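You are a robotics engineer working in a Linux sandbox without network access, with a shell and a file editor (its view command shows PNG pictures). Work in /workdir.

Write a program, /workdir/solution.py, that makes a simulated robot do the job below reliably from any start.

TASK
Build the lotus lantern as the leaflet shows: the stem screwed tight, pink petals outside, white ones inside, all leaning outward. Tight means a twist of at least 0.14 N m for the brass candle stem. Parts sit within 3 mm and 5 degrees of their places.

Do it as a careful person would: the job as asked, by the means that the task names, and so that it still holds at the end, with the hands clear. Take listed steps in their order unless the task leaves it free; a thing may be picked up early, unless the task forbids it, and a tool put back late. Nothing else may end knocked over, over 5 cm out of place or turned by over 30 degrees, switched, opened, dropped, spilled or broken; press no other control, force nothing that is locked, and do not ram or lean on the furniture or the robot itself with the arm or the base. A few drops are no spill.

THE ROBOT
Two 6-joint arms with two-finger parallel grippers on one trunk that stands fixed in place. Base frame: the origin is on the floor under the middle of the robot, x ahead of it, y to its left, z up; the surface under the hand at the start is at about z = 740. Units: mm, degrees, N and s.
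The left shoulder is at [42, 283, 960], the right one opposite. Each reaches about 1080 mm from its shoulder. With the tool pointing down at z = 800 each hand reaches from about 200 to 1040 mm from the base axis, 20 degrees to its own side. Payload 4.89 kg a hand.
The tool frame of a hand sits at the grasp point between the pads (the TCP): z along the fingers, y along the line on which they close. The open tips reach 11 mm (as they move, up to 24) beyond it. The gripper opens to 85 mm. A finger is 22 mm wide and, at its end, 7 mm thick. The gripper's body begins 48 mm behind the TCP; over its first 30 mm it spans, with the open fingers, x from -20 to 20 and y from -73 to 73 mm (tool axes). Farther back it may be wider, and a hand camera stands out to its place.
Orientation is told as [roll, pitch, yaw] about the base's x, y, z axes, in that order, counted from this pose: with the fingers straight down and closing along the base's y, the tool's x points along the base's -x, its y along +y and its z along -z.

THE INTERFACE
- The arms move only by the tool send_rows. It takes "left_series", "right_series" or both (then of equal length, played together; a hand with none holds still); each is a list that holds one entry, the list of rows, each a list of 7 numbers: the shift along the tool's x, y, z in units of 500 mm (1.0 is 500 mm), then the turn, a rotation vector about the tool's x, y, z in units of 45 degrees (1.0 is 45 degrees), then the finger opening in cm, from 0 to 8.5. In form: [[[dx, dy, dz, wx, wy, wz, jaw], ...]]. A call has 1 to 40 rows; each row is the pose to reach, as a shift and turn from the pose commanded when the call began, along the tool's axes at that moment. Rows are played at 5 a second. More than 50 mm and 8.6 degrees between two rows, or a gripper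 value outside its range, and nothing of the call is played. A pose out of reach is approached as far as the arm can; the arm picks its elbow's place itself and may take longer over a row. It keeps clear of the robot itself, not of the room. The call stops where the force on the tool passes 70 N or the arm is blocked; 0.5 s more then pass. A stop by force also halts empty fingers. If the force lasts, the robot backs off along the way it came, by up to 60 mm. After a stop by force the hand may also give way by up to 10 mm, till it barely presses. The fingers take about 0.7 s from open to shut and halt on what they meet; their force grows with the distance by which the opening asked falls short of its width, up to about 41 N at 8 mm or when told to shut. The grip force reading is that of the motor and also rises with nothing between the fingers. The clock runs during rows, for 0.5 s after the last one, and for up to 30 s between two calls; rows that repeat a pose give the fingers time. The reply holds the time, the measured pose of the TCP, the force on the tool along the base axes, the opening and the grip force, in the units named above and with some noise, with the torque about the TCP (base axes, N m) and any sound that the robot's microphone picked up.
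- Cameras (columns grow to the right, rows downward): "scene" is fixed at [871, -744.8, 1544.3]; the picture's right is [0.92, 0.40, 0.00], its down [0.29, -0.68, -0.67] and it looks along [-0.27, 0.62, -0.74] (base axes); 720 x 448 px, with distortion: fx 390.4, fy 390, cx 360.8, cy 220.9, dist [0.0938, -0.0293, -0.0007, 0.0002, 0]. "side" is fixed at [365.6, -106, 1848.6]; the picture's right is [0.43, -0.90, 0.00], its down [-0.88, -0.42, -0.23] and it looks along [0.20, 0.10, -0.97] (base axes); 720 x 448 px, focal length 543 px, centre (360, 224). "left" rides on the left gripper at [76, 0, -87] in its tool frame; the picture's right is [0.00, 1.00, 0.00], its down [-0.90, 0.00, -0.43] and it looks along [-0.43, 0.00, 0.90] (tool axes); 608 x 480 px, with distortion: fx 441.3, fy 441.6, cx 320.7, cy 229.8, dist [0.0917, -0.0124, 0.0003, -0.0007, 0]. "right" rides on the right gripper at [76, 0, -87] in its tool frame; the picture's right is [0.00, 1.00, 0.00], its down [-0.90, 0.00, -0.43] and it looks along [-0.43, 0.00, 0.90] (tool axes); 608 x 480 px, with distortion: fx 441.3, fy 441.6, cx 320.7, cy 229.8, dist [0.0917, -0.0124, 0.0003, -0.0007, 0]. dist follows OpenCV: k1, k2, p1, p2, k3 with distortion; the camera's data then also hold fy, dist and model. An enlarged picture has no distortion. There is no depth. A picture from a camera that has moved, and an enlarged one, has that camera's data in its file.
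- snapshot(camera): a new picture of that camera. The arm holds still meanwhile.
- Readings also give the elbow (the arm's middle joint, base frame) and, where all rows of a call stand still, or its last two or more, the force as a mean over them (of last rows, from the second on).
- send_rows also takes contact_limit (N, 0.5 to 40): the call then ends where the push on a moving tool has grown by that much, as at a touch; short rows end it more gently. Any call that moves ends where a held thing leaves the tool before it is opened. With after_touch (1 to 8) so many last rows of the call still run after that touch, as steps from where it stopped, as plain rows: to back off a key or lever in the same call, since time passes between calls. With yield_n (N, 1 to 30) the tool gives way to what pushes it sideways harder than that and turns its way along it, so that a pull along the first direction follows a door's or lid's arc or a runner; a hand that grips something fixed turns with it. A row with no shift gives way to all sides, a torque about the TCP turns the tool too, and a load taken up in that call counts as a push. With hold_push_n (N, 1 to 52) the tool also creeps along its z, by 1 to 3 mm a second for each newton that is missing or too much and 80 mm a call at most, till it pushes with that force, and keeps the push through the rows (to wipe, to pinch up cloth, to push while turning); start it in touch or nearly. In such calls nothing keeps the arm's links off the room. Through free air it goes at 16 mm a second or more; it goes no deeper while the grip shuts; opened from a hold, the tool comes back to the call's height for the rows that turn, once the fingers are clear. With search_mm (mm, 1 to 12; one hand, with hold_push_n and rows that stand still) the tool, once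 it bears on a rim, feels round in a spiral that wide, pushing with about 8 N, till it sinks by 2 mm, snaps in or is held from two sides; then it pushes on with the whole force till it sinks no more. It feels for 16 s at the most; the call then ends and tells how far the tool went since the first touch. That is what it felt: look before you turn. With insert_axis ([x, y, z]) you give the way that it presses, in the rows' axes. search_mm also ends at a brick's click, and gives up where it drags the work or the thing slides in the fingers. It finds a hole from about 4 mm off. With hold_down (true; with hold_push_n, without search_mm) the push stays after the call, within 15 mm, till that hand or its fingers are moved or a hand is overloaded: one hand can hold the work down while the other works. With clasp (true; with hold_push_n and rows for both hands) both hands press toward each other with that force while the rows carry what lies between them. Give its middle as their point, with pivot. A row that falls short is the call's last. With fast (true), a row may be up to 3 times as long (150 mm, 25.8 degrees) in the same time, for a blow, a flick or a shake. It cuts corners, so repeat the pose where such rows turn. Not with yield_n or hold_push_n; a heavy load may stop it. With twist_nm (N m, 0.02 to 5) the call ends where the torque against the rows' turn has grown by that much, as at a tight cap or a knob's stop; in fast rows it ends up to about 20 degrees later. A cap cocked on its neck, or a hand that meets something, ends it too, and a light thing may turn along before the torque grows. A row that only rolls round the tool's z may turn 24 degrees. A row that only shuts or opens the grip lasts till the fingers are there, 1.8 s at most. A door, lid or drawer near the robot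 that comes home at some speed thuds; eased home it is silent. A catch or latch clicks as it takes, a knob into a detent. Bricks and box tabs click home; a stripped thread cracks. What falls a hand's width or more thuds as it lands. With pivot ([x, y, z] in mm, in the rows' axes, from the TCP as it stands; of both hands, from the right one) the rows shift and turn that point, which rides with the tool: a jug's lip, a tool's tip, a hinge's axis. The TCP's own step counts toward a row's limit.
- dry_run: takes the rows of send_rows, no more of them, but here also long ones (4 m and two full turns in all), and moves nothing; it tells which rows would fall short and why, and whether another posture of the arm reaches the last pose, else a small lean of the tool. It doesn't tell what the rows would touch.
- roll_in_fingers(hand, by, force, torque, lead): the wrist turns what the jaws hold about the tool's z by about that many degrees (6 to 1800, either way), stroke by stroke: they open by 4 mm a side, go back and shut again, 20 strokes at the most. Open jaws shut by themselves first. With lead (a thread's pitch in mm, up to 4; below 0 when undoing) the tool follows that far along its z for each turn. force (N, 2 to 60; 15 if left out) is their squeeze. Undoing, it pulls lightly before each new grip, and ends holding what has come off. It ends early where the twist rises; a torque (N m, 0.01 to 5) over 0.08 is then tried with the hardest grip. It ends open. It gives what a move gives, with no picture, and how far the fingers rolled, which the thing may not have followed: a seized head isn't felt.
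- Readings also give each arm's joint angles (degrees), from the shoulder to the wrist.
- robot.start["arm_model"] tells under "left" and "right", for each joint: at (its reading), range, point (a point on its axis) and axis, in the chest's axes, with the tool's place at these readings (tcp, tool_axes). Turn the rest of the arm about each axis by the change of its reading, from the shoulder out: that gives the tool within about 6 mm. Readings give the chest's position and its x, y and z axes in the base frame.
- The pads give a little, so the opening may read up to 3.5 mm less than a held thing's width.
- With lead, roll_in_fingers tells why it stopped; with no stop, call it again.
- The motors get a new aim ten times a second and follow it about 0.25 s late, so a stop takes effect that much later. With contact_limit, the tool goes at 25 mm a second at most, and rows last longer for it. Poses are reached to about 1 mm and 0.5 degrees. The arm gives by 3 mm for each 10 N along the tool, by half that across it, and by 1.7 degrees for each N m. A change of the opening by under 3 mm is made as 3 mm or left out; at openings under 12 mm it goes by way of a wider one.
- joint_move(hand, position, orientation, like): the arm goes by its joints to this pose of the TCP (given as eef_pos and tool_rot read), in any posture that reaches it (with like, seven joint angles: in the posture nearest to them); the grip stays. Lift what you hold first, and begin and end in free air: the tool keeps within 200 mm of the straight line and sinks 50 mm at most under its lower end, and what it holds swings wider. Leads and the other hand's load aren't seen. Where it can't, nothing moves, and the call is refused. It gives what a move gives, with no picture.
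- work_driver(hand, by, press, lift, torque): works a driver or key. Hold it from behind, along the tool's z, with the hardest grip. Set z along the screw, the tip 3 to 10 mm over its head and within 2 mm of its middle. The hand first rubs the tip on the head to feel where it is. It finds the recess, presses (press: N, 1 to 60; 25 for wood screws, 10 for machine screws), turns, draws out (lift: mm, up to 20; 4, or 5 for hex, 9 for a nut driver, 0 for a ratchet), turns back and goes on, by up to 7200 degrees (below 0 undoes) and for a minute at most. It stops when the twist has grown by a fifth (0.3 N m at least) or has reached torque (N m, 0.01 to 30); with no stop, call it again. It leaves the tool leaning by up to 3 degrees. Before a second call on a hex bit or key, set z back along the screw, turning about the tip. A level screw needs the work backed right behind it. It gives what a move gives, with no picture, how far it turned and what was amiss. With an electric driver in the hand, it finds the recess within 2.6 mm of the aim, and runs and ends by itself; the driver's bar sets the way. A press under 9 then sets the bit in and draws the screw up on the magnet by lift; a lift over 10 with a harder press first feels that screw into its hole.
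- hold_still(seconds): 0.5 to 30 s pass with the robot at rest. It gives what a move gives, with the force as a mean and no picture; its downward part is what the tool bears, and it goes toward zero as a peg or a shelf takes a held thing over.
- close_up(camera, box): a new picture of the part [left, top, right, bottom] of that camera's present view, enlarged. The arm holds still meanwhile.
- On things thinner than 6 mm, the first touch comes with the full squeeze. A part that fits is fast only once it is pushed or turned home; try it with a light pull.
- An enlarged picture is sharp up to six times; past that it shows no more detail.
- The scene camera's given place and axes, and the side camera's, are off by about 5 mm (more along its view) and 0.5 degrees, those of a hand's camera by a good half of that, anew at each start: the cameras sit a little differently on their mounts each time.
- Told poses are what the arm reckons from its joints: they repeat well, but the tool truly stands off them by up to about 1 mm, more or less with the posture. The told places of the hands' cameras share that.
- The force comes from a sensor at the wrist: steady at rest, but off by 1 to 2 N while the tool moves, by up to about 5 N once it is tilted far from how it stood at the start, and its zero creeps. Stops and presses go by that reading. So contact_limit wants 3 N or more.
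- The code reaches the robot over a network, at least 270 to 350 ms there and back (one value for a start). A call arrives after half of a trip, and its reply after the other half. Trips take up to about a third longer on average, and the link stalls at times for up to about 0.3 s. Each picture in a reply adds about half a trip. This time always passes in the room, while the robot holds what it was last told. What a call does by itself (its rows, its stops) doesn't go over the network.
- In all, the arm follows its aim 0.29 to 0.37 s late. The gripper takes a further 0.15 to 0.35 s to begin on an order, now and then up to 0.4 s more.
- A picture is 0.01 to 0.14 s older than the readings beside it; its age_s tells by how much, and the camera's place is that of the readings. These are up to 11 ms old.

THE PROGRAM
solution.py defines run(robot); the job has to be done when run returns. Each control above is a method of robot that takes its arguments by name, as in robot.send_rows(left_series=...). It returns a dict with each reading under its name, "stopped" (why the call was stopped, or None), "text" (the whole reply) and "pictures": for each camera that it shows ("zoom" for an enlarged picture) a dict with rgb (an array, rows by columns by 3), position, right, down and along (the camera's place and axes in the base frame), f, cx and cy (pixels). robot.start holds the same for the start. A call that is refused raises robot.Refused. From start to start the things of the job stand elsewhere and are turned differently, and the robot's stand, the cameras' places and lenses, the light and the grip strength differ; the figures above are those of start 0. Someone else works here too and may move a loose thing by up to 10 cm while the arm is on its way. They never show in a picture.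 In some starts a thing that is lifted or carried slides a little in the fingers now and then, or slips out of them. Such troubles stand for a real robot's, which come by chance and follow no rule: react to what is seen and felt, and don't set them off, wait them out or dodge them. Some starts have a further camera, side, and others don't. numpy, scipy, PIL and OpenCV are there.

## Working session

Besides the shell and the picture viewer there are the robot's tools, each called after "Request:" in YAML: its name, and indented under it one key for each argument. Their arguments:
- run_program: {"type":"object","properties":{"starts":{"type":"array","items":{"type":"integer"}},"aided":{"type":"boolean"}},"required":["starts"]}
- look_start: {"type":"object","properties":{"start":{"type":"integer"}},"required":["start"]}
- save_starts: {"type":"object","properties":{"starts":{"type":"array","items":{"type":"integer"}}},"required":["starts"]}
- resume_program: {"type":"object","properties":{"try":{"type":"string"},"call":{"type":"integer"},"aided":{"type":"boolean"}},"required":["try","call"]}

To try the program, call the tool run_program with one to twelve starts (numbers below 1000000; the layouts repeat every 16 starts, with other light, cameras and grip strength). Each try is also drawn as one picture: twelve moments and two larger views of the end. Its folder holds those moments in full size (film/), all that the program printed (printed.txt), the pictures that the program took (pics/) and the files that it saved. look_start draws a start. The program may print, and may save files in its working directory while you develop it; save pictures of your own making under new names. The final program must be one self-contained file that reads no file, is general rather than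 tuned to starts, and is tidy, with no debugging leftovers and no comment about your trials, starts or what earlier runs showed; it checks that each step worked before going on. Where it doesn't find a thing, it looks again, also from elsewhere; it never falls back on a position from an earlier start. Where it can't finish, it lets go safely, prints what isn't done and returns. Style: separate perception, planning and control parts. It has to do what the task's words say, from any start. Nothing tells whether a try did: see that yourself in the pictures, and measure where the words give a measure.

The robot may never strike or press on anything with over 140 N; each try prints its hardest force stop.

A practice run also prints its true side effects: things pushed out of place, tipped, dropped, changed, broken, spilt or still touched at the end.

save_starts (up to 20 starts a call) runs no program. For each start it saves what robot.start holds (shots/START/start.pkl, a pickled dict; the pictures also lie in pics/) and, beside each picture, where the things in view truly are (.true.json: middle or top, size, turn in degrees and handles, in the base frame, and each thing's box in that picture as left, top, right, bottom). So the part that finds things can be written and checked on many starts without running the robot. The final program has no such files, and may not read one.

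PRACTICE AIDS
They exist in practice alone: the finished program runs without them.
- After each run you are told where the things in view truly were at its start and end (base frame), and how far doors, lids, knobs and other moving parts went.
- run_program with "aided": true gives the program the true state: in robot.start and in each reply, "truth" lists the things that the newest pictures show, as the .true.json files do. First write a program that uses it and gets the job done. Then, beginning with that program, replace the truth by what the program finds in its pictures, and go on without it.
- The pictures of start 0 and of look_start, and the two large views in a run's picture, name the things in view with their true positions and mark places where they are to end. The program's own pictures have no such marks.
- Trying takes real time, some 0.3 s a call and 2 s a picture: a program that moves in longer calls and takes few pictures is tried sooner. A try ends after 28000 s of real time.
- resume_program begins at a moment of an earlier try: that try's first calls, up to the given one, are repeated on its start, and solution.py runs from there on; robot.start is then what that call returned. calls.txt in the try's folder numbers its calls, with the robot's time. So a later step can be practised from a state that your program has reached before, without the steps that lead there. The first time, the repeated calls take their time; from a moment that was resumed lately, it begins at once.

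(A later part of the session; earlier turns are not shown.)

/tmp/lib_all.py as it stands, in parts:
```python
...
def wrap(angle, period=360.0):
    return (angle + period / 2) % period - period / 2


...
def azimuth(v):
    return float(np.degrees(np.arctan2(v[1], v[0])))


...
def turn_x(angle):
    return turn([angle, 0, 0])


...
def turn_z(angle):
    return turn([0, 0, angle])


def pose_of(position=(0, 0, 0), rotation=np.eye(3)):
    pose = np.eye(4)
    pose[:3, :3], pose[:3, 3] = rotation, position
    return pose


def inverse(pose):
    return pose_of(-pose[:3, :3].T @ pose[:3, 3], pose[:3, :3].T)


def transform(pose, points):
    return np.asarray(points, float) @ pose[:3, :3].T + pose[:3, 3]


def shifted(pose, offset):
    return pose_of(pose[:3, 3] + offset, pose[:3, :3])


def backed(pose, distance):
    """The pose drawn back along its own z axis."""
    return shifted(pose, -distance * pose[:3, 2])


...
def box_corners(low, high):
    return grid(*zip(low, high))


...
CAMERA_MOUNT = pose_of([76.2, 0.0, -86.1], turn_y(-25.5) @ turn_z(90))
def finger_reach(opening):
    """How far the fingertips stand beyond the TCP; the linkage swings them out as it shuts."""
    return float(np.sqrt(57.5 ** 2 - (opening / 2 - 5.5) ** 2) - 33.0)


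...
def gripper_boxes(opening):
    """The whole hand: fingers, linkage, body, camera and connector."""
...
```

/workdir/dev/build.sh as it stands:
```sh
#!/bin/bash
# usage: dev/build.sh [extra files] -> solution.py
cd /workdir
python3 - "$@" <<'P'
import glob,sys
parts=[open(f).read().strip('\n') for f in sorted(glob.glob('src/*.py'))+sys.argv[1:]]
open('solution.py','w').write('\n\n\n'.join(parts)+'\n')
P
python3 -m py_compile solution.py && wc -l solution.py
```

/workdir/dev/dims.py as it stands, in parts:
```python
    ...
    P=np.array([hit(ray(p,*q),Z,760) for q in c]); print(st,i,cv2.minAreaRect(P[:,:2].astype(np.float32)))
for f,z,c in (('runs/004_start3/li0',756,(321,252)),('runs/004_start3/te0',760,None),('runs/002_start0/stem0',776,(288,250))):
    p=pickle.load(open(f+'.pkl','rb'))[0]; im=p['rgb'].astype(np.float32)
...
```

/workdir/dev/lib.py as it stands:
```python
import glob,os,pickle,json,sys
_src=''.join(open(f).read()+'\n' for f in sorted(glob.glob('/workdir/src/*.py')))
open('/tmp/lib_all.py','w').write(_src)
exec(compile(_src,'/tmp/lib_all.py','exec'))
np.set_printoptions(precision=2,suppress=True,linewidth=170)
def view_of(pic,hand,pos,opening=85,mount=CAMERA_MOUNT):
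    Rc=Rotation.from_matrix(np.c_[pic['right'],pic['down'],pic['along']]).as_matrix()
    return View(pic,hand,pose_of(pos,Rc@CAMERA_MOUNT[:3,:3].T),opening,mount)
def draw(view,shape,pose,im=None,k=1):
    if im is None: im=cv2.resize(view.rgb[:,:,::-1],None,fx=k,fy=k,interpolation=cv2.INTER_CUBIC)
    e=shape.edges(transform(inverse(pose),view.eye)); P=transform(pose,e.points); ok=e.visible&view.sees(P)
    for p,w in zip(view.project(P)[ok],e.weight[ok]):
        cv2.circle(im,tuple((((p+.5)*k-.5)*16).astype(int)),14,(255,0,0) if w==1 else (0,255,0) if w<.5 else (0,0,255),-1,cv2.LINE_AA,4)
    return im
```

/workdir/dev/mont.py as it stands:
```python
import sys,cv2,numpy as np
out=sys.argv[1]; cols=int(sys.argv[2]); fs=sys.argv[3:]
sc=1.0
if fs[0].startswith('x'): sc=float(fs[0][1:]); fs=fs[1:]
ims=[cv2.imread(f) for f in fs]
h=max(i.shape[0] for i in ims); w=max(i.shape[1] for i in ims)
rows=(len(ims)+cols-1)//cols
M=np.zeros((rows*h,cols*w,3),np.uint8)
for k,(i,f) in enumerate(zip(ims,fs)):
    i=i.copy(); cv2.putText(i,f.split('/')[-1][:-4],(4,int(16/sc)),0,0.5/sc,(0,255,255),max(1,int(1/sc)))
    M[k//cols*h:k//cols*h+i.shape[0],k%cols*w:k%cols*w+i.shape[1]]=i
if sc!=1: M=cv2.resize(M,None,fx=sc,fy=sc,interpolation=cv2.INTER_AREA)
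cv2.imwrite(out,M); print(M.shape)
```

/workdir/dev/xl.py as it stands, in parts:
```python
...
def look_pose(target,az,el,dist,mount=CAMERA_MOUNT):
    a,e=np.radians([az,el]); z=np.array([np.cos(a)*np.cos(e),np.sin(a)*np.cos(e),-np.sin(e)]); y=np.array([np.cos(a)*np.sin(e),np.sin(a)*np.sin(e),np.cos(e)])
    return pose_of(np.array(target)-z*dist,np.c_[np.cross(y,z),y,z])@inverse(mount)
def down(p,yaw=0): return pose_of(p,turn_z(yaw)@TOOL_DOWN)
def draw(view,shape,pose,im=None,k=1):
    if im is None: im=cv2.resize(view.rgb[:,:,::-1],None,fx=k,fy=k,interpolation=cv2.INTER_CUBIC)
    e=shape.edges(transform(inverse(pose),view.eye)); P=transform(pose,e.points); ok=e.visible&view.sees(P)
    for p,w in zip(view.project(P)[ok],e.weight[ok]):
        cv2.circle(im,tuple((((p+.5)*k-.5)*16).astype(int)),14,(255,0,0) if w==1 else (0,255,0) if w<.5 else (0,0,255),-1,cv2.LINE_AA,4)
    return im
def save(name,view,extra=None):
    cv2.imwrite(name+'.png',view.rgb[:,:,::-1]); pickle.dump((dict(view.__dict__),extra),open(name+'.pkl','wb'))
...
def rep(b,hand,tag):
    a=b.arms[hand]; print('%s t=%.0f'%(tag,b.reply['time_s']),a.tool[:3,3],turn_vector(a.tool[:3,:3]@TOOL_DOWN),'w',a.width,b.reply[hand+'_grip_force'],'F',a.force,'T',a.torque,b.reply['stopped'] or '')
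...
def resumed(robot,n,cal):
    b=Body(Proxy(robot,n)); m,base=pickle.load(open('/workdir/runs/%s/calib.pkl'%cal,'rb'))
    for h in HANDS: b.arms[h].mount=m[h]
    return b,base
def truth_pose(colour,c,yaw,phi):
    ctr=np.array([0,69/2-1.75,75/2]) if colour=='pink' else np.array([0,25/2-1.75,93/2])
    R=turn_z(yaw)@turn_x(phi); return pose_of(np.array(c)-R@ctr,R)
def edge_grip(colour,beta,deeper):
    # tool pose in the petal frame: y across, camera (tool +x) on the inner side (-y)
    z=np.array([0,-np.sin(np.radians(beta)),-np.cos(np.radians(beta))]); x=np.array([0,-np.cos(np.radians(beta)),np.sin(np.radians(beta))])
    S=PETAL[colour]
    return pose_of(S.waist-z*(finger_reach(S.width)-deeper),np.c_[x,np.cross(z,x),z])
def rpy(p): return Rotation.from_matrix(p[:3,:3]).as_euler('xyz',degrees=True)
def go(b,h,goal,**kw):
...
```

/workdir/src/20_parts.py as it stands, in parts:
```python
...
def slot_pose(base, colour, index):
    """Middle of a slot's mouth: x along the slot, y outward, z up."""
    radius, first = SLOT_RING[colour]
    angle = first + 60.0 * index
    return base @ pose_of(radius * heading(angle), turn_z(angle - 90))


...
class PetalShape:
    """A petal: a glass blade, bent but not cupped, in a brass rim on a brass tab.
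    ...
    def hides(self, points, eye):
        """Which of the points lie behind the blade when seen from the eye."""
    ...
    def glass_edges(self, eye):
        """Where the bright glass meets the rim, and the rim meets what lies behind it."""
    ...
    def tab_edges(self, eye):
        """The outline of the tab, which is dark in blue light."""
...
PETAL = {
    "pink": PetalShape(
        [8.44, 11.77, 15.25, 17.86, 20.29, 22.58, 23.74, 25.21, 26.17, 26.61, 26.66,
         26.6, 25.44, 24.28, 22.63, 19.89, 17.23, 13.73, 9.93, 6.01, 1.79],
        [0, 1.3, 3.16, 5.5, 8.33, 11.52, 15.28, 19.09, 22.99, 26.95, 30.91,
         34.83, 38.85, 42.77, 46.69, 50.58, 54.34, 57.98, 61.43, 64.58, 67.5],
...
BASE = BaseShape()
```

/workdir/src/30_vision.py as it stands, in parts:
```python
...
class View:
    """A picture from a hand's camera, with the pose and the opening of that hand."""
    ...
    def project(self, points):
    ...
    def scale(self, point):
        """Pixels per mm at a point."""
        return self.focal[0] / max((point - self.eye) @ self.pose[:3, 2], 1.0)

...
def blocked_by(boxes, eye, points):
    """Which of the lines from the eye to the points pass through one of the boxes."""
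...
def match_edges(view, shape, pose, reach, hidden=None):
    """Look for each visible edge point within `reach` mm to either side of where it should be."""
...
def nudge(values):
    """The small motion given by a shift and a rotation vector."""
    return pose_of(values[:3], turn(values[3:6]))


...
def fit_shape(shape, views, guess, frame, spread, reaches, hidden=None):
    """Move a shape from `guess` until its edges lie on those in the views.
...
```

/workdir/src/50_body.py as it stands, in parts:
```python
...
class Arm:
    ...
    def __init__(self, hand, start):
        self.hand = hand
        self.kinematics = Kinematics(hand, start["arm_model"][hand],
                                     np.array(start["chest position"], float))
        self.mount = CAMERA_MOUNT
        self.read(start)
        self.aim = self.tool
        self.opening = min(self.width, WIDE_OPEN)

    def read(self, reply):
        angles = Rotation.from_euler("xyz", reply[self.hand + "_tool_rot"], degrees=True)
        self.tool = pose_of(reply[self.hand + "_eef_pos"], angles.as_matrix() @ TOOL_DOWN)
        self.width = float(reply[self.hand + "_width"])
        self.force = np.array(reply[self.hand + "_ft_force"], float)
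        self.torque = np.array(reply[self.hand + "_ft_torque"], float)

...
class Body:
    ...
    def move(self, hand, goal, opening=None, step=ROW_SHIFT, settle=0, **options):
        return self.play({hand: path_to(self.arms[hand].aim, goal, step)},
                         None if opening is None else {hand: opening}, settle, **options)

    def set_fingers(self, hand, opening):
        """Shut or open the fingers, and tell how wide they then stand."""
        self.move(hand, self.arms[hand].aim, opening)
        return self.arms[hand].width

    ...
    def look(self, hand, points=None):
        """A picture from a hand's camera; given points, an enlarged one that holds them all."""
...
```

View /workdir/v/m.png

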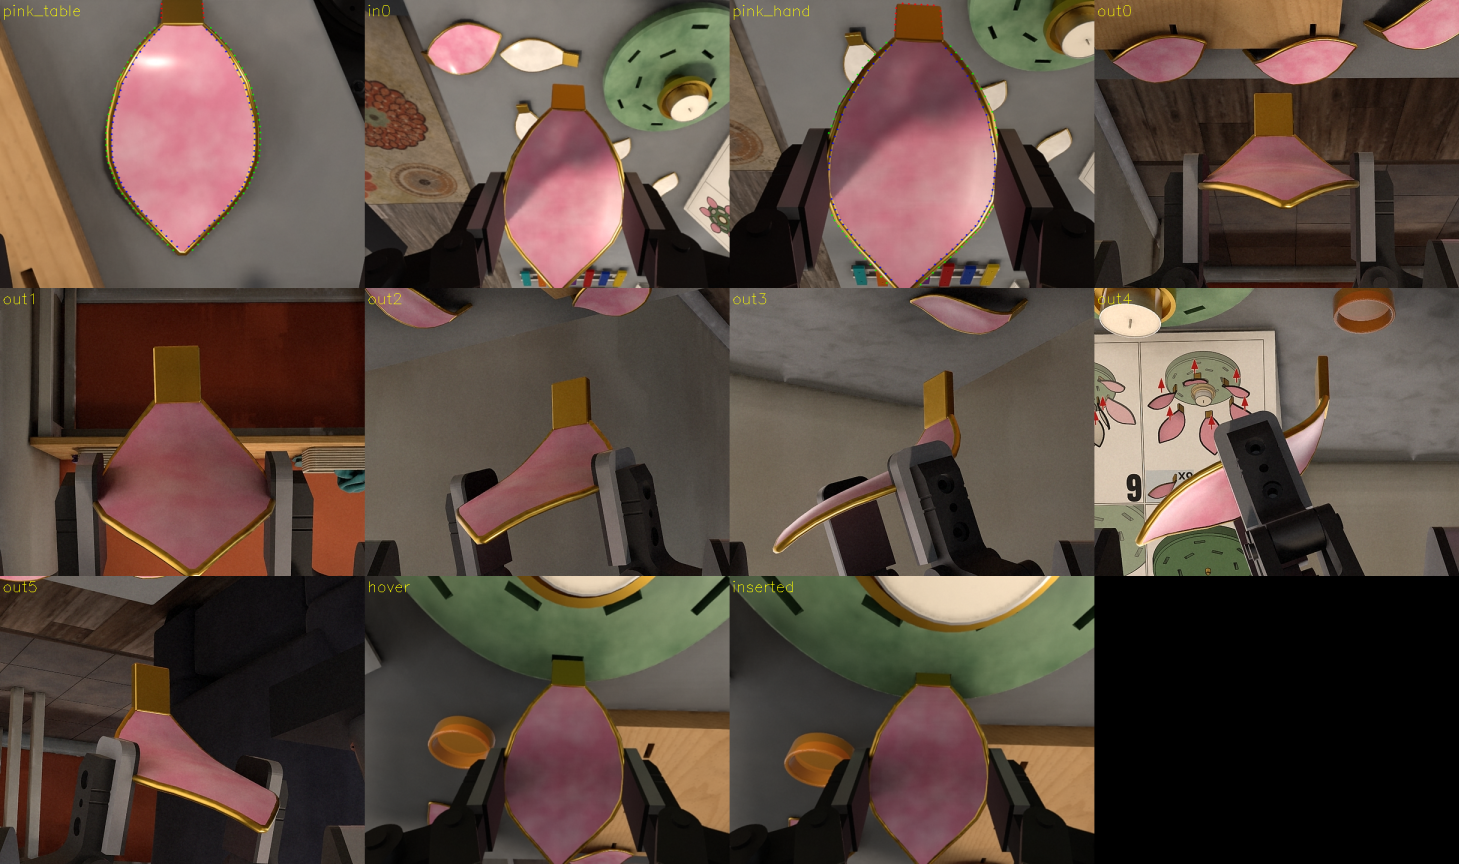

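View /workdir/runs/011_start0/hover_fit.png

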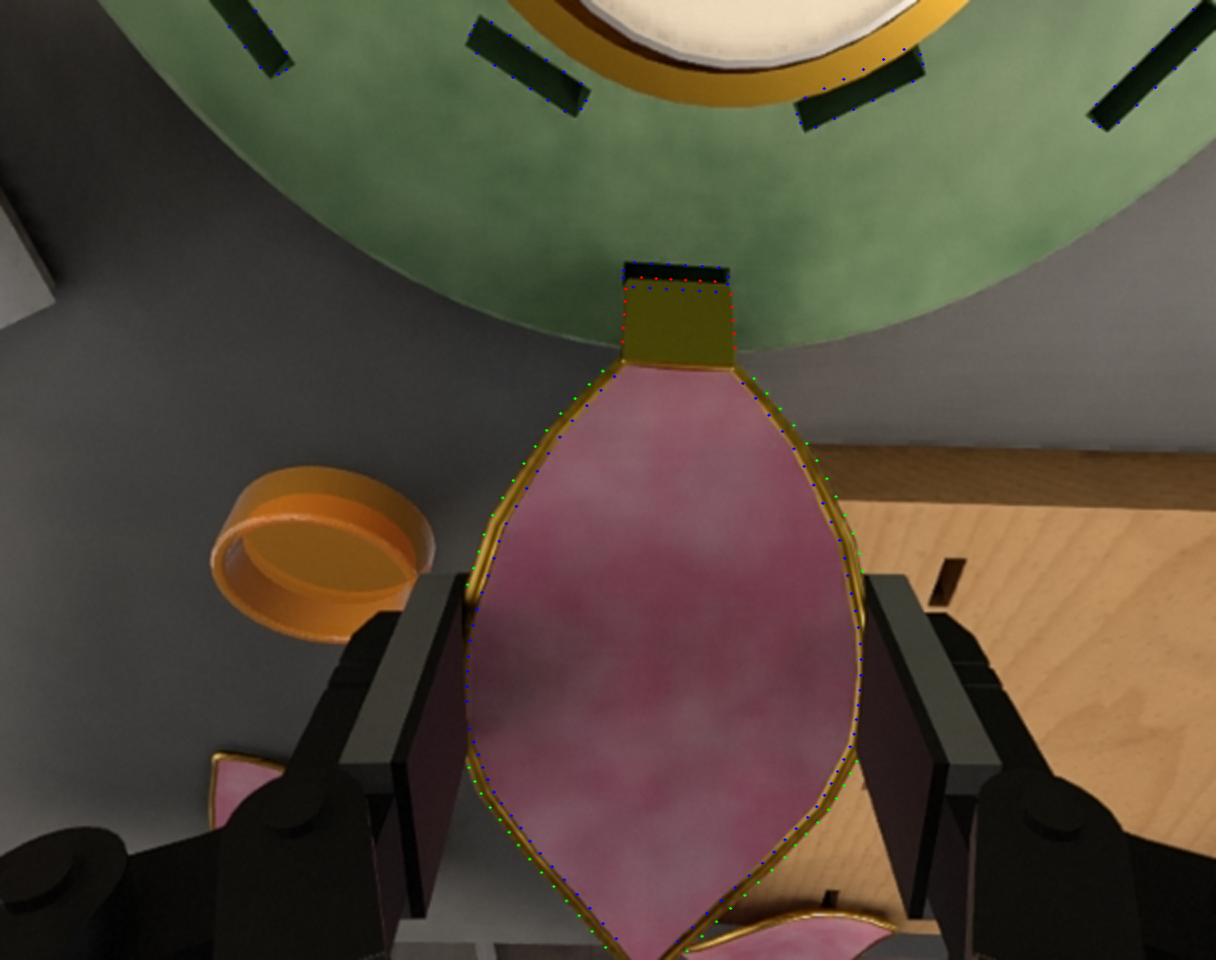

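```bash
cd /workdir; cat >> dev/xl.py <<'E'
def any_grip(anchor,width,beta,deeper,flip=1):
    z=np.array([0,-np.sin(np.radians(beta)),-np.cos(np.radians(beta))]); x=flip*np.array([0,-np.cos(np.radians(beta)),np.sin(np.radians(beta))])
    return pose_of(np.array(anchor)-z*(finger_reach(width)-deeper),np.c_[x,np.cross(z,x),z])
def fit_held(S,v,guess,name=None,reaches=(4,3,2,1,.6)):
    f=fit_shape(S,[v],guess,pose_of(transform(guess,S.waist),guess[:3,:3]),[3,3,3,5,3,3],reaches)
    if name: cv2.imwrite(name+'.png',draw(v,S,f.pose))
    print(name,round(f.support,2),f.values); return f.pose
E
cat > dev/x4.py <<'E'
def run(robot):
    b,base=resumed(robot,0,'009_start0'); R=b.arms['right']; L=b.arms['left']
    L.opening=0
    base=base@pose_of(rotation=turn_z(-8))
    S=PETAL['pink']; G=edge_grip('pink',-20,9)
    slots=[slot_pose(base,'pink',i) for i in range(6)]
    i=int(np.argmin([abs(wrap(azimuth(s[:3,1])-90)) for s in slots])); slot=slots[i]
    for k in range(4):
        b.move('left',shifted(L.aim,[0,0,-1]),settle=2); rep(b,'left','push')
        v=b.look('left'); p=fit_held(S,v,v.tool@inverse(G)); print((inverse(slot)@p)[:3,3],rpy(inverse(slot)@p))
    b.move('left',shifted(L.aim,[0,0,3]),settle=1); rep(b,'left','ease')
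    b.set_fingers('left',64); b.move('left',backed(L.aim,60),settle=2)
    v=b.look('left',transform(p,S.cloud)); p=fit_held(S,v,p,'pink_free'); print((inverse(slot)@p)[:3,3],rpy(inverse(slot)@p)); save('pink_free0',v,p)
    go(b,'left',down([520,350,1000]),opening=85)
    S=PETAL['white']; P=truth_pose('white',[514,-105,746],7,109)
    A=any_grip([0,0,7],15,109,6.5,-1)
    go(b,'right',backed(P@A,60),settle=2); v=b.look('right',transform(P,S.cloud*1.15)); save('wt',v,P)
    f=fit_shape(S,[v],P,pose_of(transform(P,S.waist)),[5,5,.5,1,1,5],(4,3,2,1,.6)); print(f.support,f.values); cv2.imwrite('white_table.png',draw(v,S,f.pose)); P=f.pose
    b.set_fingers('right',28)
    T=P@A; T[2,3]=740+1.5+finger_reach(15)
    b.move('right',backed(T,10)); b.move('right',T,step=3,contact_limit=4); rep(b,'right','at white')
    b.set_fingers('right',0); rep(b,'right','white'); A=inverse(P)@T
    b.move('right',shifted(R.aim,[0,0,100]),step=20,settle=2)
    v=b.look('right'); p=fit_held(S,v,v.tool@inverse(A),'white_A'); A=inverse(p)@v.tool; save('wa',v,p)
    H=pose_of([480,0,870],turn_z(180)@turn_x(62))
    B=any_grip(S.waist,42,15,9)
    go(b,'right',H@A,settle=2); rep(b,'right','held')
    t=transform(H,[0,10,45])
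    for i,(az,el) in enumerate([(-90,20),(-60,10),(-30,25),(-10,45),(-120,20)]):
        go(b,'left',look_pose(t,az,el,290),settle=2); v=b.look('left',t+box_corners([-35]*3,[35]*3)); save('out%d'%i,v,R.tool@inverse(A))
    go(b,'left',backed(H@B,120)); b.move('left',backed(H@B,50),settle=2)
    v=b.look('left',transform(H,S.cloud*1.1)); p=fit_held(S,v,H,'white_B0'); save('wb0',v,p)
    b.set_fingers('left',56); b.move('left',p@B,step=10); rep(b,'left','B at'); rep(b,'right','A')
    b.set_fingers('left',0); rep(b,'left','B shut'); rep(b,'right','A')
    b.set_fingers('right',35); b.move('right',backed(R.aim,60)); rep(b,'left','B alone')
    v=b.look('left'); p=fit_held(S,v,p,'white_B1'); held=inverse(v.tool)@p
    go(b,'right',down([480,-300,1000]),opening=85)
    H=pose_of([560,100,930],turn_z(180)@turn_x(0))
    go(b,'left',H@inverse(held),settle=2); v=b.look('left',transform(H,S.cloud*1.1)); p=fit_held(S,v,H,'white_B2'); save('wb2',v,p);  held=inverse(v.tool)@p
    t=transform(H,[0,10,45])
    for i,(az,el) in enumerate([(90,15),(50,10),(20,5),(0,15),(125,15)]):
        go(b,'right',look_pose(t,az,el,290),settle=2); save('outb%d'%i,b.look('right',t+box_corners([-35]*3,[35]*3)),p)
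    go(b,'right',look_pose(t,60,15,290))
    go(b,'right',down([520,-300,1000]))
    slots=[slot_pose(base,'white',i) for i in range(6)]
    i=int(np.argmin([abs(wrap(azimuth(s[:3,1])-120)) for s in slots])); slot=slots[i]
    go(b,'left',shifted(slot,[0,0,80])@inverse(held)); b.move('left',shifted(slot,[0,0,5])@inverse(held),step=20,settle=2)
    v=b.look('left'); save('hover',v)
    p=fit_held(S,v,v.tool@held,None,(2,1,.6))
    hid=lambda pts,eye:S.hides(transform(inverse(p),pts),transform(inverse(p),eye))
    g=fit_shape(BASE,[v],base,base,[3,3,.2,.01,.01,3],(3,2,1,.6),hid); print(g.support,g.values)
    cv2.imwrite('hover_fit.png',draw(v,BASE,g.pose,draw(v,S,p,k=2),k=2))
    slot=slot_pose(g.pose,'white',i); held=inverse(v.tool)@p
    for k in range(5):
        b.move('left',shifted(slot,[0,0,6-3*(k%2)])@inverse(held),settle=1)
        e=(inverse(slot)@L.tool@held)[:3,3]; print(e)
        if np.abs(e[:2]).max()<.25: break
    b.move('left',shifted(slot,[0,0,-22])@inverse(held),step=1.5,contact_limit=4); rep(b,'left','ins'); print((inverse(slot)@L.tool@held)[:3,3])
    v=b.look('left'); save('inserted',v)
    p=fit_held(S,v,v.tool@held); print((inverse(slot)@p)[:3,3],rpy(inverse(slot)@p))
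    b.set_fingers('left',50); b.move('left',backed(L.aim,70),settle=2)
    v=b.look('left',transform(p,S.cloud)); p=fit_held(S,v,p,'white_free'); print((inverse(slot)@p)[:3,3],rpy(inverse(slot)@p)); save('white_free0',v,p)
E
dev/build.sh dev/xl.py dev/x4.py
```

```text
832 solution.py
```

Request:
resume_program:
  try: "011_start0"
  call: 121
  aided: true

```text
start 0: the program ran to its end; ended at 439 s after 72 calls; force stops 0; side effects: none; picture: runs/012_start0/film.png
truly, at the start (base frame, mm): lantern base middle [703.0, -14.0, 756.0], turned 96.0 degrees; amber glass liner middle [779.0, 142.0, 748.0], turned 57.0 degrees; tall tealight middle [456.0, -327.0, 750.0], turned -15.0 degrees; pink petal middle [661.0, 338.0, 752.0], turned 120.0 degrees; pink petal middle [821.0, 291.0, 742.0], turned -153.0 degrees; pink petal middle [445.0, 22.0, 742.0], turned -72.0 degrees; pink petal middle [466.0, 183.0, 742.0], turned -22.0 degrees; pink petal middle [449.0, 302.0, 742.0], turned 119.0 degrees; pink petal middle [547.0, 342.0, 752.0], turned 118.0 degrees; white petal middle [537.0, 11.0, 746.0], turned -92.0 degrees; white petal middle [467.0, -433.0, 746.0], turned 84.0 degrees; white petal middle [577.0, -534.0, 746.0], turned 105.0 degrees; white petal middle [767.0, -272.0, 746.0], turned 170.0 degrees; white petal middle [514.0, -105.0, 746.0], turned 7.0 degrees; white petal middle [653.0, -176.0, 746.0], turned 152.0 degrees; brass candle stem middle [451.0, -251.0, 758.0], turned -130.0 degrees
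truly, at the end (base frame, mm): lantern base middle [703.0, -14.0, 756.0], turned 88.0 degrees; amber glass liner middle [785.0, 143.0, 748.0], turned 56.0 degrees; tall tealight middle [703.0, -14.0, 804.0], turned -15.0 degrees; pink petal middle [661.0, 338.0, 752.0], turned 120.0 degrees; pink petal middle [821.0, 291.0, 742.0], turned -153.0 degrees; pink petal middle [445.0, 22.0, 742.0], turned -72.0 degrees; pink petal middle [710.0, 96.0, 762.0], turned -1.0 degrees; pink petal middle [449.0, 302.0, 742.0], turned 119.0 degrees; pink petal middle [547.0, 342.0, 752.0], turned 118.0 degrees; white petal middle [537.0, 11.0, 746.0], turned -92.0 degrees; white petal middle [467.0, -433.0, 746.0], turned 84.0 degrees; white petal middle [577.0, -534.0, 746.0], turned 105.0 degrees; white petal middle [767.0, -272.0, 746.0], turned 170.0 degrees; white petal middle [676.0, 36.0, 798.0], turned 28.0 degrees; white petal middle [653.0, -176.0, 746.0], turned 152.0 degrees; brass candle stem middle [703.0, -14.0, 782.0], turned -138.0 degrees
w 53.4 40.5 F [0.5 1.2 5.7] T [-0.08  0.17  0.05] 
None 0.78 [ 0.09  0.35 -0.82  1.76  0.06 -0.39]
[ 2.93 -0.56 -0.65] [-0.78 -1.08  2.49]
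push t=327 [707.4  78.6 823.7] [ 12.78 -14.75  89.91] w 53.4 40.7 F [1.1 2.8 7.8] T [-0.12  0.07  0.06] 
None 0.78 [ 0.09  0.34 -0.83  1.58  0.03 -0.38]
[ 3.03 -0.57 -0.68] [-0.91 -1.26  2.51]
push t=329 [707.4  79.4 823. ] [ 12.76 -14.76  89.81] w 53.4 41.1 F [-0.4  3.7  9.2] T [-0.08  0.24  0.02] 
None 0.78 [ 0.1   0.3  -0.79  0.63 -0.   -0.31]
[ 3.07 -0.58 -0.86] [-1.81 -1.32  2.48]
ease t=331 [707.2  78.3 823.3] [ 12.86 -14.83  89.9 ] w 53.4 40.6 F [1.  0.3 1.7] T [0.01 0.11 0.06] 
pink_free 0.12 [-1.19  4.15 -1.46 -2.67 -2.4  -0.2 ]
[ 3.78  1.27 -0.91] [-4.48 -3.73  2.41]
0.7599555668200275 [ 0.18  1.13  0.21  0.58 -0.01 -0.41]
at white t=346 [510.2 -63.  765.3] [  0.29   0.33 -83.2 ] w 28.1 0.2 F [0.4 0.5 0.8] T [-0.06  0.06  0.02] 
white t=348 [510.2 -63.  765.4] [  0.29   0.33 -83.2 ] w 16.0 40.5 F [0.7 0.7 0.9] T [-0.11  0.1   0.01] 
white_A 0.0 [0. 0. 0. 0. 0. 0.]
held t=357 [479.7  -5.8 884.6] [ 36.8  -36.95  84.37] w 16.0 40.8 F [ 1.  -2.3 -1.9] T [0.45 0.16 0.06] 
white_B0 0.86 [-0.41  0.8  -1.77 -1.1  -0.56  0.36]
B at t=380 [479.5  52.7 915.1] [-35.99 -35.48 -84.97] w 56.2 0.1 F [-1.9  0.  -1.2] T [-0.14 -0.14  0.19] 
A t=380 [479.7  -5.9 884.6] [ 36.76 -36.97  84.28] w 16.0 40.8 F [ 0.7 -1.1 -1.5] T [0.3  0.13 0.03] 
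B shut t=383 [480.4  53.  914.5] [-36.1  -35.51 -84.9 ] w 41.3 40.6 F [-1.4  0.9 -1.3] T [-0.16 -0.3   0.13] 
A t=383 [479.6  -5.9 884.6] [ 36.95 -36.79  84.31] w 16.0 40.6 F [-0.2 -2.6 -1.2] T [0.4  0.23 0.13] 
B alone t=385 [480.4  52.9 914.4] [-36.41 -35.36 -84.84] w 41.3 41.2 F [-1.9  0.3 -1.2] T [-0.19 -0.16  0.19] 
white_B1 0.77 [ 0.26 -0.34  1.84  0.57 -0.24 -0.09]
white_B2 0.92 [ 1.01  0.44 -2.08 -0.82  0.54 -0.02]
None 0.84 [ 0.05 -0.02 -0.   -0.02  0.01  0.19]
0.8834667447627274 [ 0.71 -0.29 -0.23 -0.   -0.   -0.02]
[0.35 0.68 6.16]
[-0.63  0.74  3.06]
[-0.32  0.69  5.96]
[-0.44  0.69  2.76]
[-0.27  0.78  6.16]
ins t=434 [676.4  36.7 818.1] [-15.45   9.35 116.13] w 41.3 40.9 F [-0.4  0.2  0.4] T [-0.07 -0.03  0.02] stopped in row 15 (left hand): the force on the tool changed by as much as was asked; the commanded pose now lies on the row's line, as far along as the tool got
[ -0.05   0.03 -13.21]
None 0.84 [ 0.01 -0.03  0.08  0.04  0.01 -0.09]
[  0.     0.08 -13.15] [-0.22 -0.29 -0.2 ]
white_free 0.88 [-0.04  3.07 -1.38 -3.65  0.03  0.83]
[  0.13  -0.43 -13.68] [-3.87 -0.23  0.62]
```

```bash
cd /workdir; python3 dev/mont.py v/m.png 5 x0.5 runs/012_start0/{pink_free,white_table,white_A,out0,out1,out2,out3,out4,white_B0,white_B1,white_B2,outb0,outb1,outb2,outb3,outb4,hover,inserted,white_free}.png; head -12 runs/012_start0/printed.txt
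```

```text
(960, 1520, 3)
push t=323 [707.4  78.5 823.9] [ 12.92 -14.6   89.84] w 53.4 40.6 F [0.8 0.7 3.8] T [-0.08  0.13  0.07] 
None 0.78 [ 0.09  0.35 -0.82  1.88  0.09 -0.38]
[ 2.8  -0.43 -0.62] [-0.63 -1.03  2.52]
push t=325 [707.5  78.5 823.8] [ 12.92 -14.6   89.84] w 53.4 40.5 F [0.5 1.2 5.7] T [-0.08  0.17  0.05] 
None 0.78 [ 0.09  0.35 -0.82  1.76  0.06 -0.39]
[ 2.93 -0.56 -0.65] [-0.78 -1.08  2.49]
push t=327 [707.4  78.6 823.7] [ 12.78 -14.75  89.91] w 53.4 40.7 F [1.1 2.8 7.8] T [-0.12  0.07  0.06] 
None 0.78 [ 0.09  0.34 -0.83  1.58  0.03 -0.38]
[ 3.03 -0.57 -0.68] [-0.91 -1.26  2.51]
push t=329 [707.4  79.4 823. ] [ 12.76 -14.76  89.81] w 53.4 41.1 F [-0.4  3.7  9.2] T [-0.08  0.24  0.02] 
None 0.78 [ 0.1   0.3  -0.79  0.63 -0.   -0.31]
[ 3.07 -0.58 -0.86] [-1.81 -1.32  2.48]
```

View /workdir/v/m.png

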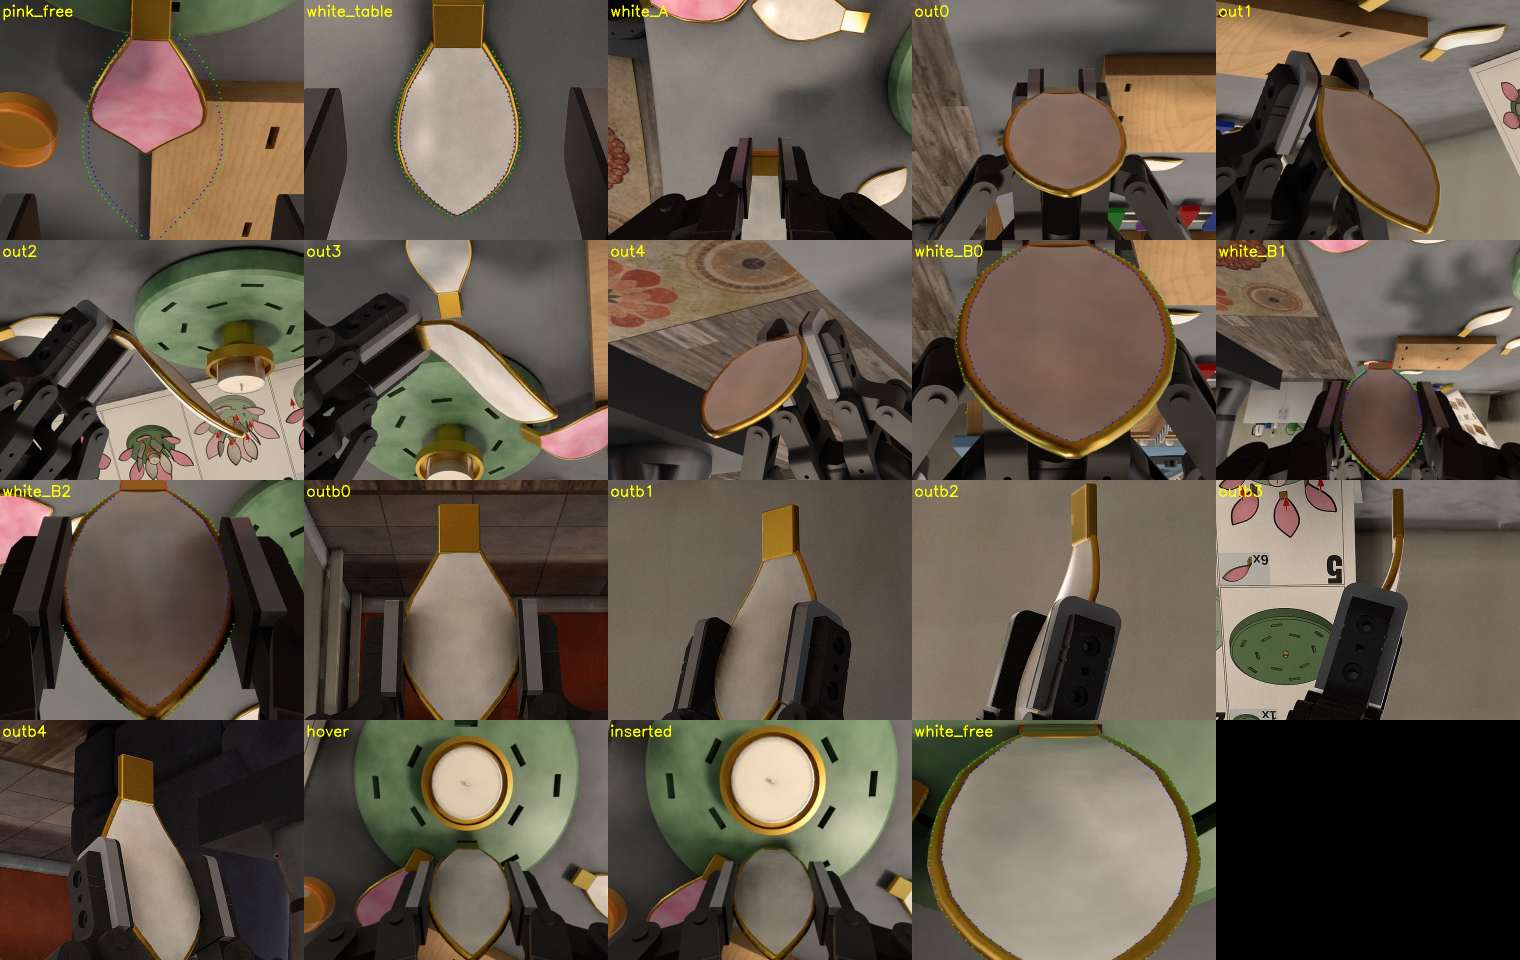

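```bash
cd /workdir; cat >> dev/lib.py <<'E'
def load_view(f):
    d,extra=pickle.load(open(f+'.pkl','rb')); v=View.__new__(View); v.__dict__.update(d); return v,extra
def truth_pose(colour,c,yaw,phi):
    ctr=np.array([0,69/2-1.75,75/2]) if colour=='pink' else np.array([0,25/2-1.75,93/2])
    R=turn_z(yaw)@turn_x(phi); return pose_of(np.array(c)-R@ctr,R)
def rpy(p): return Rotation.from_matrix(p[:3,:3]).as_euler('xyz',degrees=True)
def montage(ims,cols,out,k=1):
    h,w=ims[0].shape[:2]; ims=[cv2.resize(i,(int(w*k),int(h*k)),interpolation=cv2.INTER_AREA) for i in ims]
    ims+= [ims[0]*0]*(-len(ims)%cols)
    cv2.imwrite(out,np.vstack([np.hstack(ims[i:i+cols]) for i in range(0,len(ims),cols)]))
E
cat > dev/shapefit2.py <<'E'
exec(open('/workdir/dev/lib.py').read())
from scipy.optimize import least_squares
kind=sys.argv[1]; S0=PETAL[kind]
sets=[] # (pose, [views], old, zmin)
def old(files):
    out=[]
    for f in files:
        pic=pickle.load(open('runs/004_start3/'+f+'.pkl','rb'))[0]
        Rc=Rotation.from_matrix(np.c_[pic['right'],pic['down'],pic['along']]).as_matrix()
        v=View(pic,'x',pose_of(pic['position'],Rc)@inverse(CAMERA_MOUNT),85,CAMERA_MOUNT); out.append(v)
    return out
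if kind=='pink':
    d='runs/011_start0/'; v,G=load_view(d+'in1'); P=v.tool@nudge(np.array([-1.1,-.26,.28,0,-2.65,3.32]))@inverse(G)
    sets.append((P,[v,load_view(d+'in0')[0]]+[load_view(d+'out%d'%i)[0] for i in range(6)],False,-1))
    sets+=[(truth_pose(kind,[571,306,781],-90,-4),old(['ps%d'%i for i in range(6)]),True,14),(truth_pose(kind,[463,338,742],123,-48),old(['pl0','pl4']),True,-1),(truth_pose(kind,[536,230,752],-62,-35),old(['pr0','pr1','pr2']),True,-1)]
else:
    d='runs/012_start0/'; v,P=load_view(d+'wb0'); sets.append((P,[v]+[load_view(d+'out%d'%i)[0] for i in (0,1,3,4)],False,22))
    v,P=load_view(d+'wb2'); sets.append((P,[v]+[load_view(d+'outb%d'%i)[0] for i in range(5)],False,-1))
    sets+=[(truth_pose(kind,[762,-362,792],-86,-4),old(['ws%d'%i for i in range(5)]),True,14),(truth_pose(kind,[544,-539,746],-94,109),old(['wl0','wl2','wl3','wl4']),True,-1),(truth_pose(kind,[643,-232,751],-27,94),old(['wr0','wr1','wr2']),True,-1)]
# the gripper that holds it hides edges from the other camera
holder={0:sets[0][1][0]} if kind=='pink' else {1:sets[1][1][0]}
views=[(k,v,v.pose.copy()) for k,s in enumerate(sets) for v in s[1]]
nP,nV=len(sets),len(views)
x=np.r_[S0.rim.ravel(),1.3,1.0,15.6,3.5,20,np.zeros(6+6*nP+3*nV)]; x0=x.copy(); nS=63
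def shape(x):
    S=PetalShape.__new__(PetalShape); S.rim=x[:nS].reshape(-1,3); S.RIM=x[nS]; S.GLASS=min(x[nS+1],x[nS]*.98); S.TAB=x[nS+2:nS+5]; return S
def place(x,i):
    k,v,p0=views[i]; he=x[nS+5:nS+11]; dp=x[nS+11+6*k:nS+17+6*k]; dv=x[nS+11+6*nP+3*i:][:3]
    v.pose=shifted(p0@nudge(he) if sets[k][2] else p0,dv); return v,sets[k][0]@nudge(dp)
def pts(S,v,P):
    e=transform(inverse(P),v.eye); g=S.glass_edges(e)+S.tab_edges(e); return np.concatenate([a[0] for a in g])
for it,reach in enumerate([4,3,2,1.2,.8,.8,.6,.5]):
    S=shape(x); meas=[]
    for i in range(nV):
        v,P=place(x,i); k=views[i][0]
        def hid(p,eye):
            h=transform(inverse(P),p)[:,2]<sets[k][3]
            if k in holder:
                T=inverse(holder[k].tool); h|=blocked_by(gripper_boxes(holder[k].opening)+[[-1.],[1.]],transform(T,eye),transform(T,p))
            return h
        m=match_edges(v,S,P,reach,hid); allp=pts(S,v,P)
        idx=[int(np.argmin(np.linalg.norm(allp-q,axis=1))) for q in m.points]; meas.append((m,idx,v.scale(P[:3,3])))
    def errs(x):
        S=shape(x); out=[]
        for i,(m,idx,sc) in enumerate(meas):
            v,P=place(x,i); out.append(((v.project(transform(P,pts(S,v,P)[idx]))-m.pixels)*m.normals).sum(1))
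        return out
    def res(x):
        out=[]
        for e,(m,idx,sc) in zip(errs(x),meas):
            s=max(.35,reach*sc*.15); out.append(np.sign(e)*np.sqrt(2*np.log1p((e/s)**2/2))*s/.5*np.sqrt(m.weight))
        V=x[:nS].reshape(-1,3); seg=np.linalg.norm(np.diff(V[:,1:],axis=0),axis=1); he=x[nS+5:nS+11]
        out+=[np.diff(V,3,axis=0).ravel()*.7,np.diff(seg)*20,(x-x0)[:nS]*(5 if it<3 else .05),he[:3]/2,he[3:]/.4,x[nS+11+6*nP:]/.25,[V[0,1]*20,(V[0,2]-x[nS+4]-1)*3],(x-x0)[nS:nS+5]*(30 if it<3 else 1),x[nS+11:nS+11+6*nP]*.02]
        return np.concatenate(out)
    x=least_squares(res,x,max_nfev=3).x
    print(reach,[round(float(np.median(np.abs(e))),2) for e in errs(x)],flush=True)
S=shape(x); print(repr(S.rim.T),S.RIM,S.GLASS,S.TAB,x[nS+5:nS+11]); print(x[nS+11+6*nP:].reshape(-1,3).T)
ims=[]
for i in range(nV):
    v,P=place(x,i); ims.append(draw(v,S,P))
    if i==0 or views[i][0]!=views[i-1][0]: print(P[:3,3],rpy(P))
montage(ims[:12],4,'v/sf_%s.png'%kind,.75)
pickle.dump((S.rim,S.RIM,S.GLASS,S.TAB),open('dev/%s2.pkl'%kind,'wb'))
E
(OMP_NUM_THREADS=1 python3 dev/shapefit2.py pink > /tmp/p.txt 2>&1 &  OMP_NUM_THREADS=1 python3 dev/shapefit2.py white > /tmp/w.txt 2>&1; wait); cat /tmp/p.txt /tmp/w.txt
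```

```text
numpy/_core/fromnumeric.py:3860: RuntimeWarning: Mean of empty slice.
  return _methods._mean(a, axis=axis, dtype=dtype,
numpy/_core/_methods.py:144: RuntimeWarning: invalid value encountered in scalar divide
  ret = ret.dtype.type(ret / rcount)
4 [nan, nan, 0.95, 1.25, 0.94, 1.26, 1.09, 1.79, 2.8, 5.39, 2.21, 1.82, 2.68, 1.72, 2.4, 3.08, 2.05, 2.7, 1.59]
3 [nan, nan, 0.8, 1.01, 0.63, 0.88, 0.78, 1.04, 1.63, 1.21, 1.63, 1.49, 2.37, 0.88, 2.22, 0.94, 1.46, 1.47, 0.76]
2 [nan, nan, 0.83, 1.04, 0.42, 0.71, 0.53, 0.88, 0.87, 0.58, 1.18, 1.07, 2.14, 0.75, 1.79, 0.51, 1.11, 0.57, 0.53]
1.2 [nan, nan, 0.7, 1.09, 0.5, 0.38, 0.34, 0.83, 0.56, 0.37, 0.73, 0.77, 0.47, 0.74, 0.87, 0.4, 1.02, 0.49, 0.36]
0.8 [nan, nan, 0.53, 1.08, 0.67, 0.44, 0.5, 0.64, 0.47, 0.35, 0.59, 0.65, 0.52, 0.53, 0.49, 0.26, 0.69, 0.46, 0.36]
0.8 [nan, nan, 0.32, 1.14, 0.48, 0.53, 0.83, 0.47, 0.39, 0.37, 0.44, 0.44, 0.47, 0.44, 0.48, 0.35, 0.53, 0.66, 0.39]
0.6 [nan, nan, 0.26, 1.1, 0.32, 0.51, 0.99, 0.4, 0.27, 0.37, 0.32, 0.27, 0.32, 0.32, 0.38, 0.27, 0.39, 0.63, 0.34]
0.5 [nan, nan, 0.27, 1.17, 0.39, 0.6, 1.06, 0.39, 0.21, 0.34, 0.24, 0.23, 0.26, 0.26, 0.33, 0.26, 0.31, 0.56, 0.34]
array([[ 9.78, 13.28, 16.45, 18.86, 21.36, 23.24, 24.35, 25.76, 26.54, 26.91, 26.98, 26.91, 25.81, 24.65, 23.16, 20.5 , 17.94, 14.66, 10.99,  7.19,  3.21],
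       [ 0.02,  1.42,  3.08,  5.38,  8.09, 11.16, 14.69, 18.24, 21.88, 25.57, 29.26, 32.94, 36.76, 40.49, 44.26, 47.99, 51.56, 55.03, 58.28, 61.25, 63.95],
       [21.12, 25.44, 29.66, 33.55, 37.14, 40.38, 43.06, 45.65, 48.03, 50.26, 52.41, 54.49, 56.16, 57.94, 59.6 , 61.3 , 63.31, 65.46, 67.91, 70.69, 73.73]]) 1.3766340044734695 1.0699185507977276 [15.51  3.24 20.1 ] [ 2.89  1.08 -3.55 -0.03  0.05 -0.08]
[[-0.    0.    0.03 -0.13  0.03  0.02 -0.2   0.25  0.04  0.09 -0.18  0.09 -0.03 -0.    0.12 -0.12 -0.23  0.13  0.1 ]
 [ 0.   -0.   -0.01  0.27 -0.13 -0.01 -0.31  0.2  -0.06 -0.3   0.12  0.08  0.05  0.11  0.14 -0.14  0.11 -0.14  0.03]
 [ 0.    0.    0.17  0.01 -0.07 -0.01 -0.23  0.13  0.04  0.07  0.17 -0.43  0.04  0.11 -0.12  0.12 -0.18  0.19 -0.01]]
[562.48  97.13 930.24] [ -1.23   1.5  177.4 ]
[536.02 305.56 746.63] [ -5.55  -0.18 -90.24]
[504.53 364.27 741.27] [-49.19  -0.26 122.42]
[493.72 206.8  741.4 ] [-36.68  -0.12 -61.89]
numpy/_core/fromnumeric.py:3860: RuntimeWarning: Mean of empty slice.
  return _methods._mean(a, axis=axis, dtype=dtype,
numpy/_core/_methods.py:144: RuntimeWarning: invalid value encountered in scalar divide
  ret = ret.dtype.type(ret / rcount)
4 [1.48, 0.75, 0.7, 0.46, 0.85, nan, 0.56, 0.96, 1.19, 0.49, 0.76, 1.27, 2.28, 0.59, 1.53, 0.88, 0.53, 0.47, 0.25, 0.53, 0.78, 1.02, 0.7]
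3 [0.93, 0.64, 0.45, 0.39, 0.72, nan, 0.45, 0.49, 0.61, 0.5, 0.48, 0.67, 0.58, 0.39, 1.21, 0.66, 0.59, 0.35, 0.31, 0.58, 0.82, 0.78, 0.6]
2 [0.77, 0.51, 0.4, 0.39, 0.58, nan, 0.49, 0.53, 0.56, 0.53, 0.49, 0.62, 0.53, 0.41, 1.14, 0.55, 0.62, 0.35, 0.28, 0.59, 0.79, 0.69, 0.57]
1.2 [0.64, 0.47, 0.34, 0.34, 0.57, nan, 0.5, 0.41, 0.42, 0.36, 0.38, 0.56, 0.5, 0.4, 1.21, 0.42, 0.68, 0.29, 0.26, 0.57, 0.71, 0.52, 0.43]
0.8 [0.54, 0.41, 0.31, 0.38, 0.59, nan, 0.43, 0.43, 0.4, 0.41, 0.37, 0.52, 0.5, 0.37, 1.86, 0.25, 0.65, 0.29, 0.21, 0.56, 0.57, 0.48, 0.41]
0.8 [0.57, 0.39, 0.3, 0.39, 0.59, nan, 0.42, 0.42, 0.38, 0.42, 0.38, 0.52, 0.47, 0.36, 1.53, 0.17, 0.61, 0.28, 0.2, 0.55, 0.51, 0.48, 0.4]
0.6 [0.57, 0.4, 0.3, 0.41, 0.63, nan, 0.44, 0.37, 0.35, 0.45, 0.39, 0.5, 0.45, 0.33, 0.38, 0.11, 0.63, 0.25, 0.19, 0.55, 0.55, 0.42, 0.36]
0.5 [0.52, 0.41, 0.28, 0.39, 0.58, nan, 0.44, 0.35, 0.31, 0.46, 0.34, 0.5, 0.49, 0.34, 0.17, 0.14, 0.61, 0.24, 0.21, 0.53, 0.58, 0.45, 0.36]
array([[10.16, 12.07, 14.01, 15.94, 17.69, 18.6 , 19.71, 20.43, 20.77, 20.86, 20.89, 20.23, 19.27, 18.41, 16.68, 14.79, 12.73, 10.08,  7.42,  4.7 ,  1.78],
       [ 0.03,  0.62,  1.35,  2.32,  3.44,  4.98,  6.55,  8.1 ,  9.62, 11.13, 12.57, 14.08, 15.53, 16.85, 18.12, 19.23, 20.16, 20.95, 21.46, 21.72, 21.66],
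       [23.08, 26.95, 30.8 , 34.57, 38.28, 41.82, 45.32, 48.8 , 52.24, 55.63, 58.99, 62.26, 65.48, 68.71, 71.89, 75.1 , 78.33, 81.58, 84.87, 88.18, 91.51]]) 1.1512059048630061 0.8696787718236269 [15.26  3.55 21.87] [ 1.65  1.78  5.1   0.33 -0.63  0.02]
[[-0.04 -0.07 -0.83  0.13  0.81  0.   -0.01  0.12  0.06 -0.03 -0.15  0.04 -1.04  0.01  0.19  0.8  -0.41 -0.06  0.04  0.44 -0.51  0.1   0.41]
 [ 0.4   0.66 -0.24 -0.95  0.13 -0.    0.81  0.17 -0.31 -0.73  0.06  0.38  0.16 -0.68 -0.05  0.18 -0.25  0.28 -0.2   0.17  0.08 -0.19  0.12]
 [ 0.22  0.33 -0.34 -0.92  0.71 -0.   -0.05 -0.16 -0.17 -0.12  0.5   0.38  0.03  0.15 -0.17 -0.39 -0.69  0.75 -0.   -0.06 -0.67  0.22  0.45]]
[479.93   0.66 870.01] [ 61.09  -0.09 179.53]
[559.31 100.28 930.53] [ -0.57   0.42 179.76]
[ 749.46 -362.93  746.54] [ -4.16  -0.43 -86.96]
[ 591.1  -544.48  751.26] [108.88  -0.06 -95.14]
[ 664.23 -191.67  743.51] [ 92.8   -0.77 -26.9 ]
```

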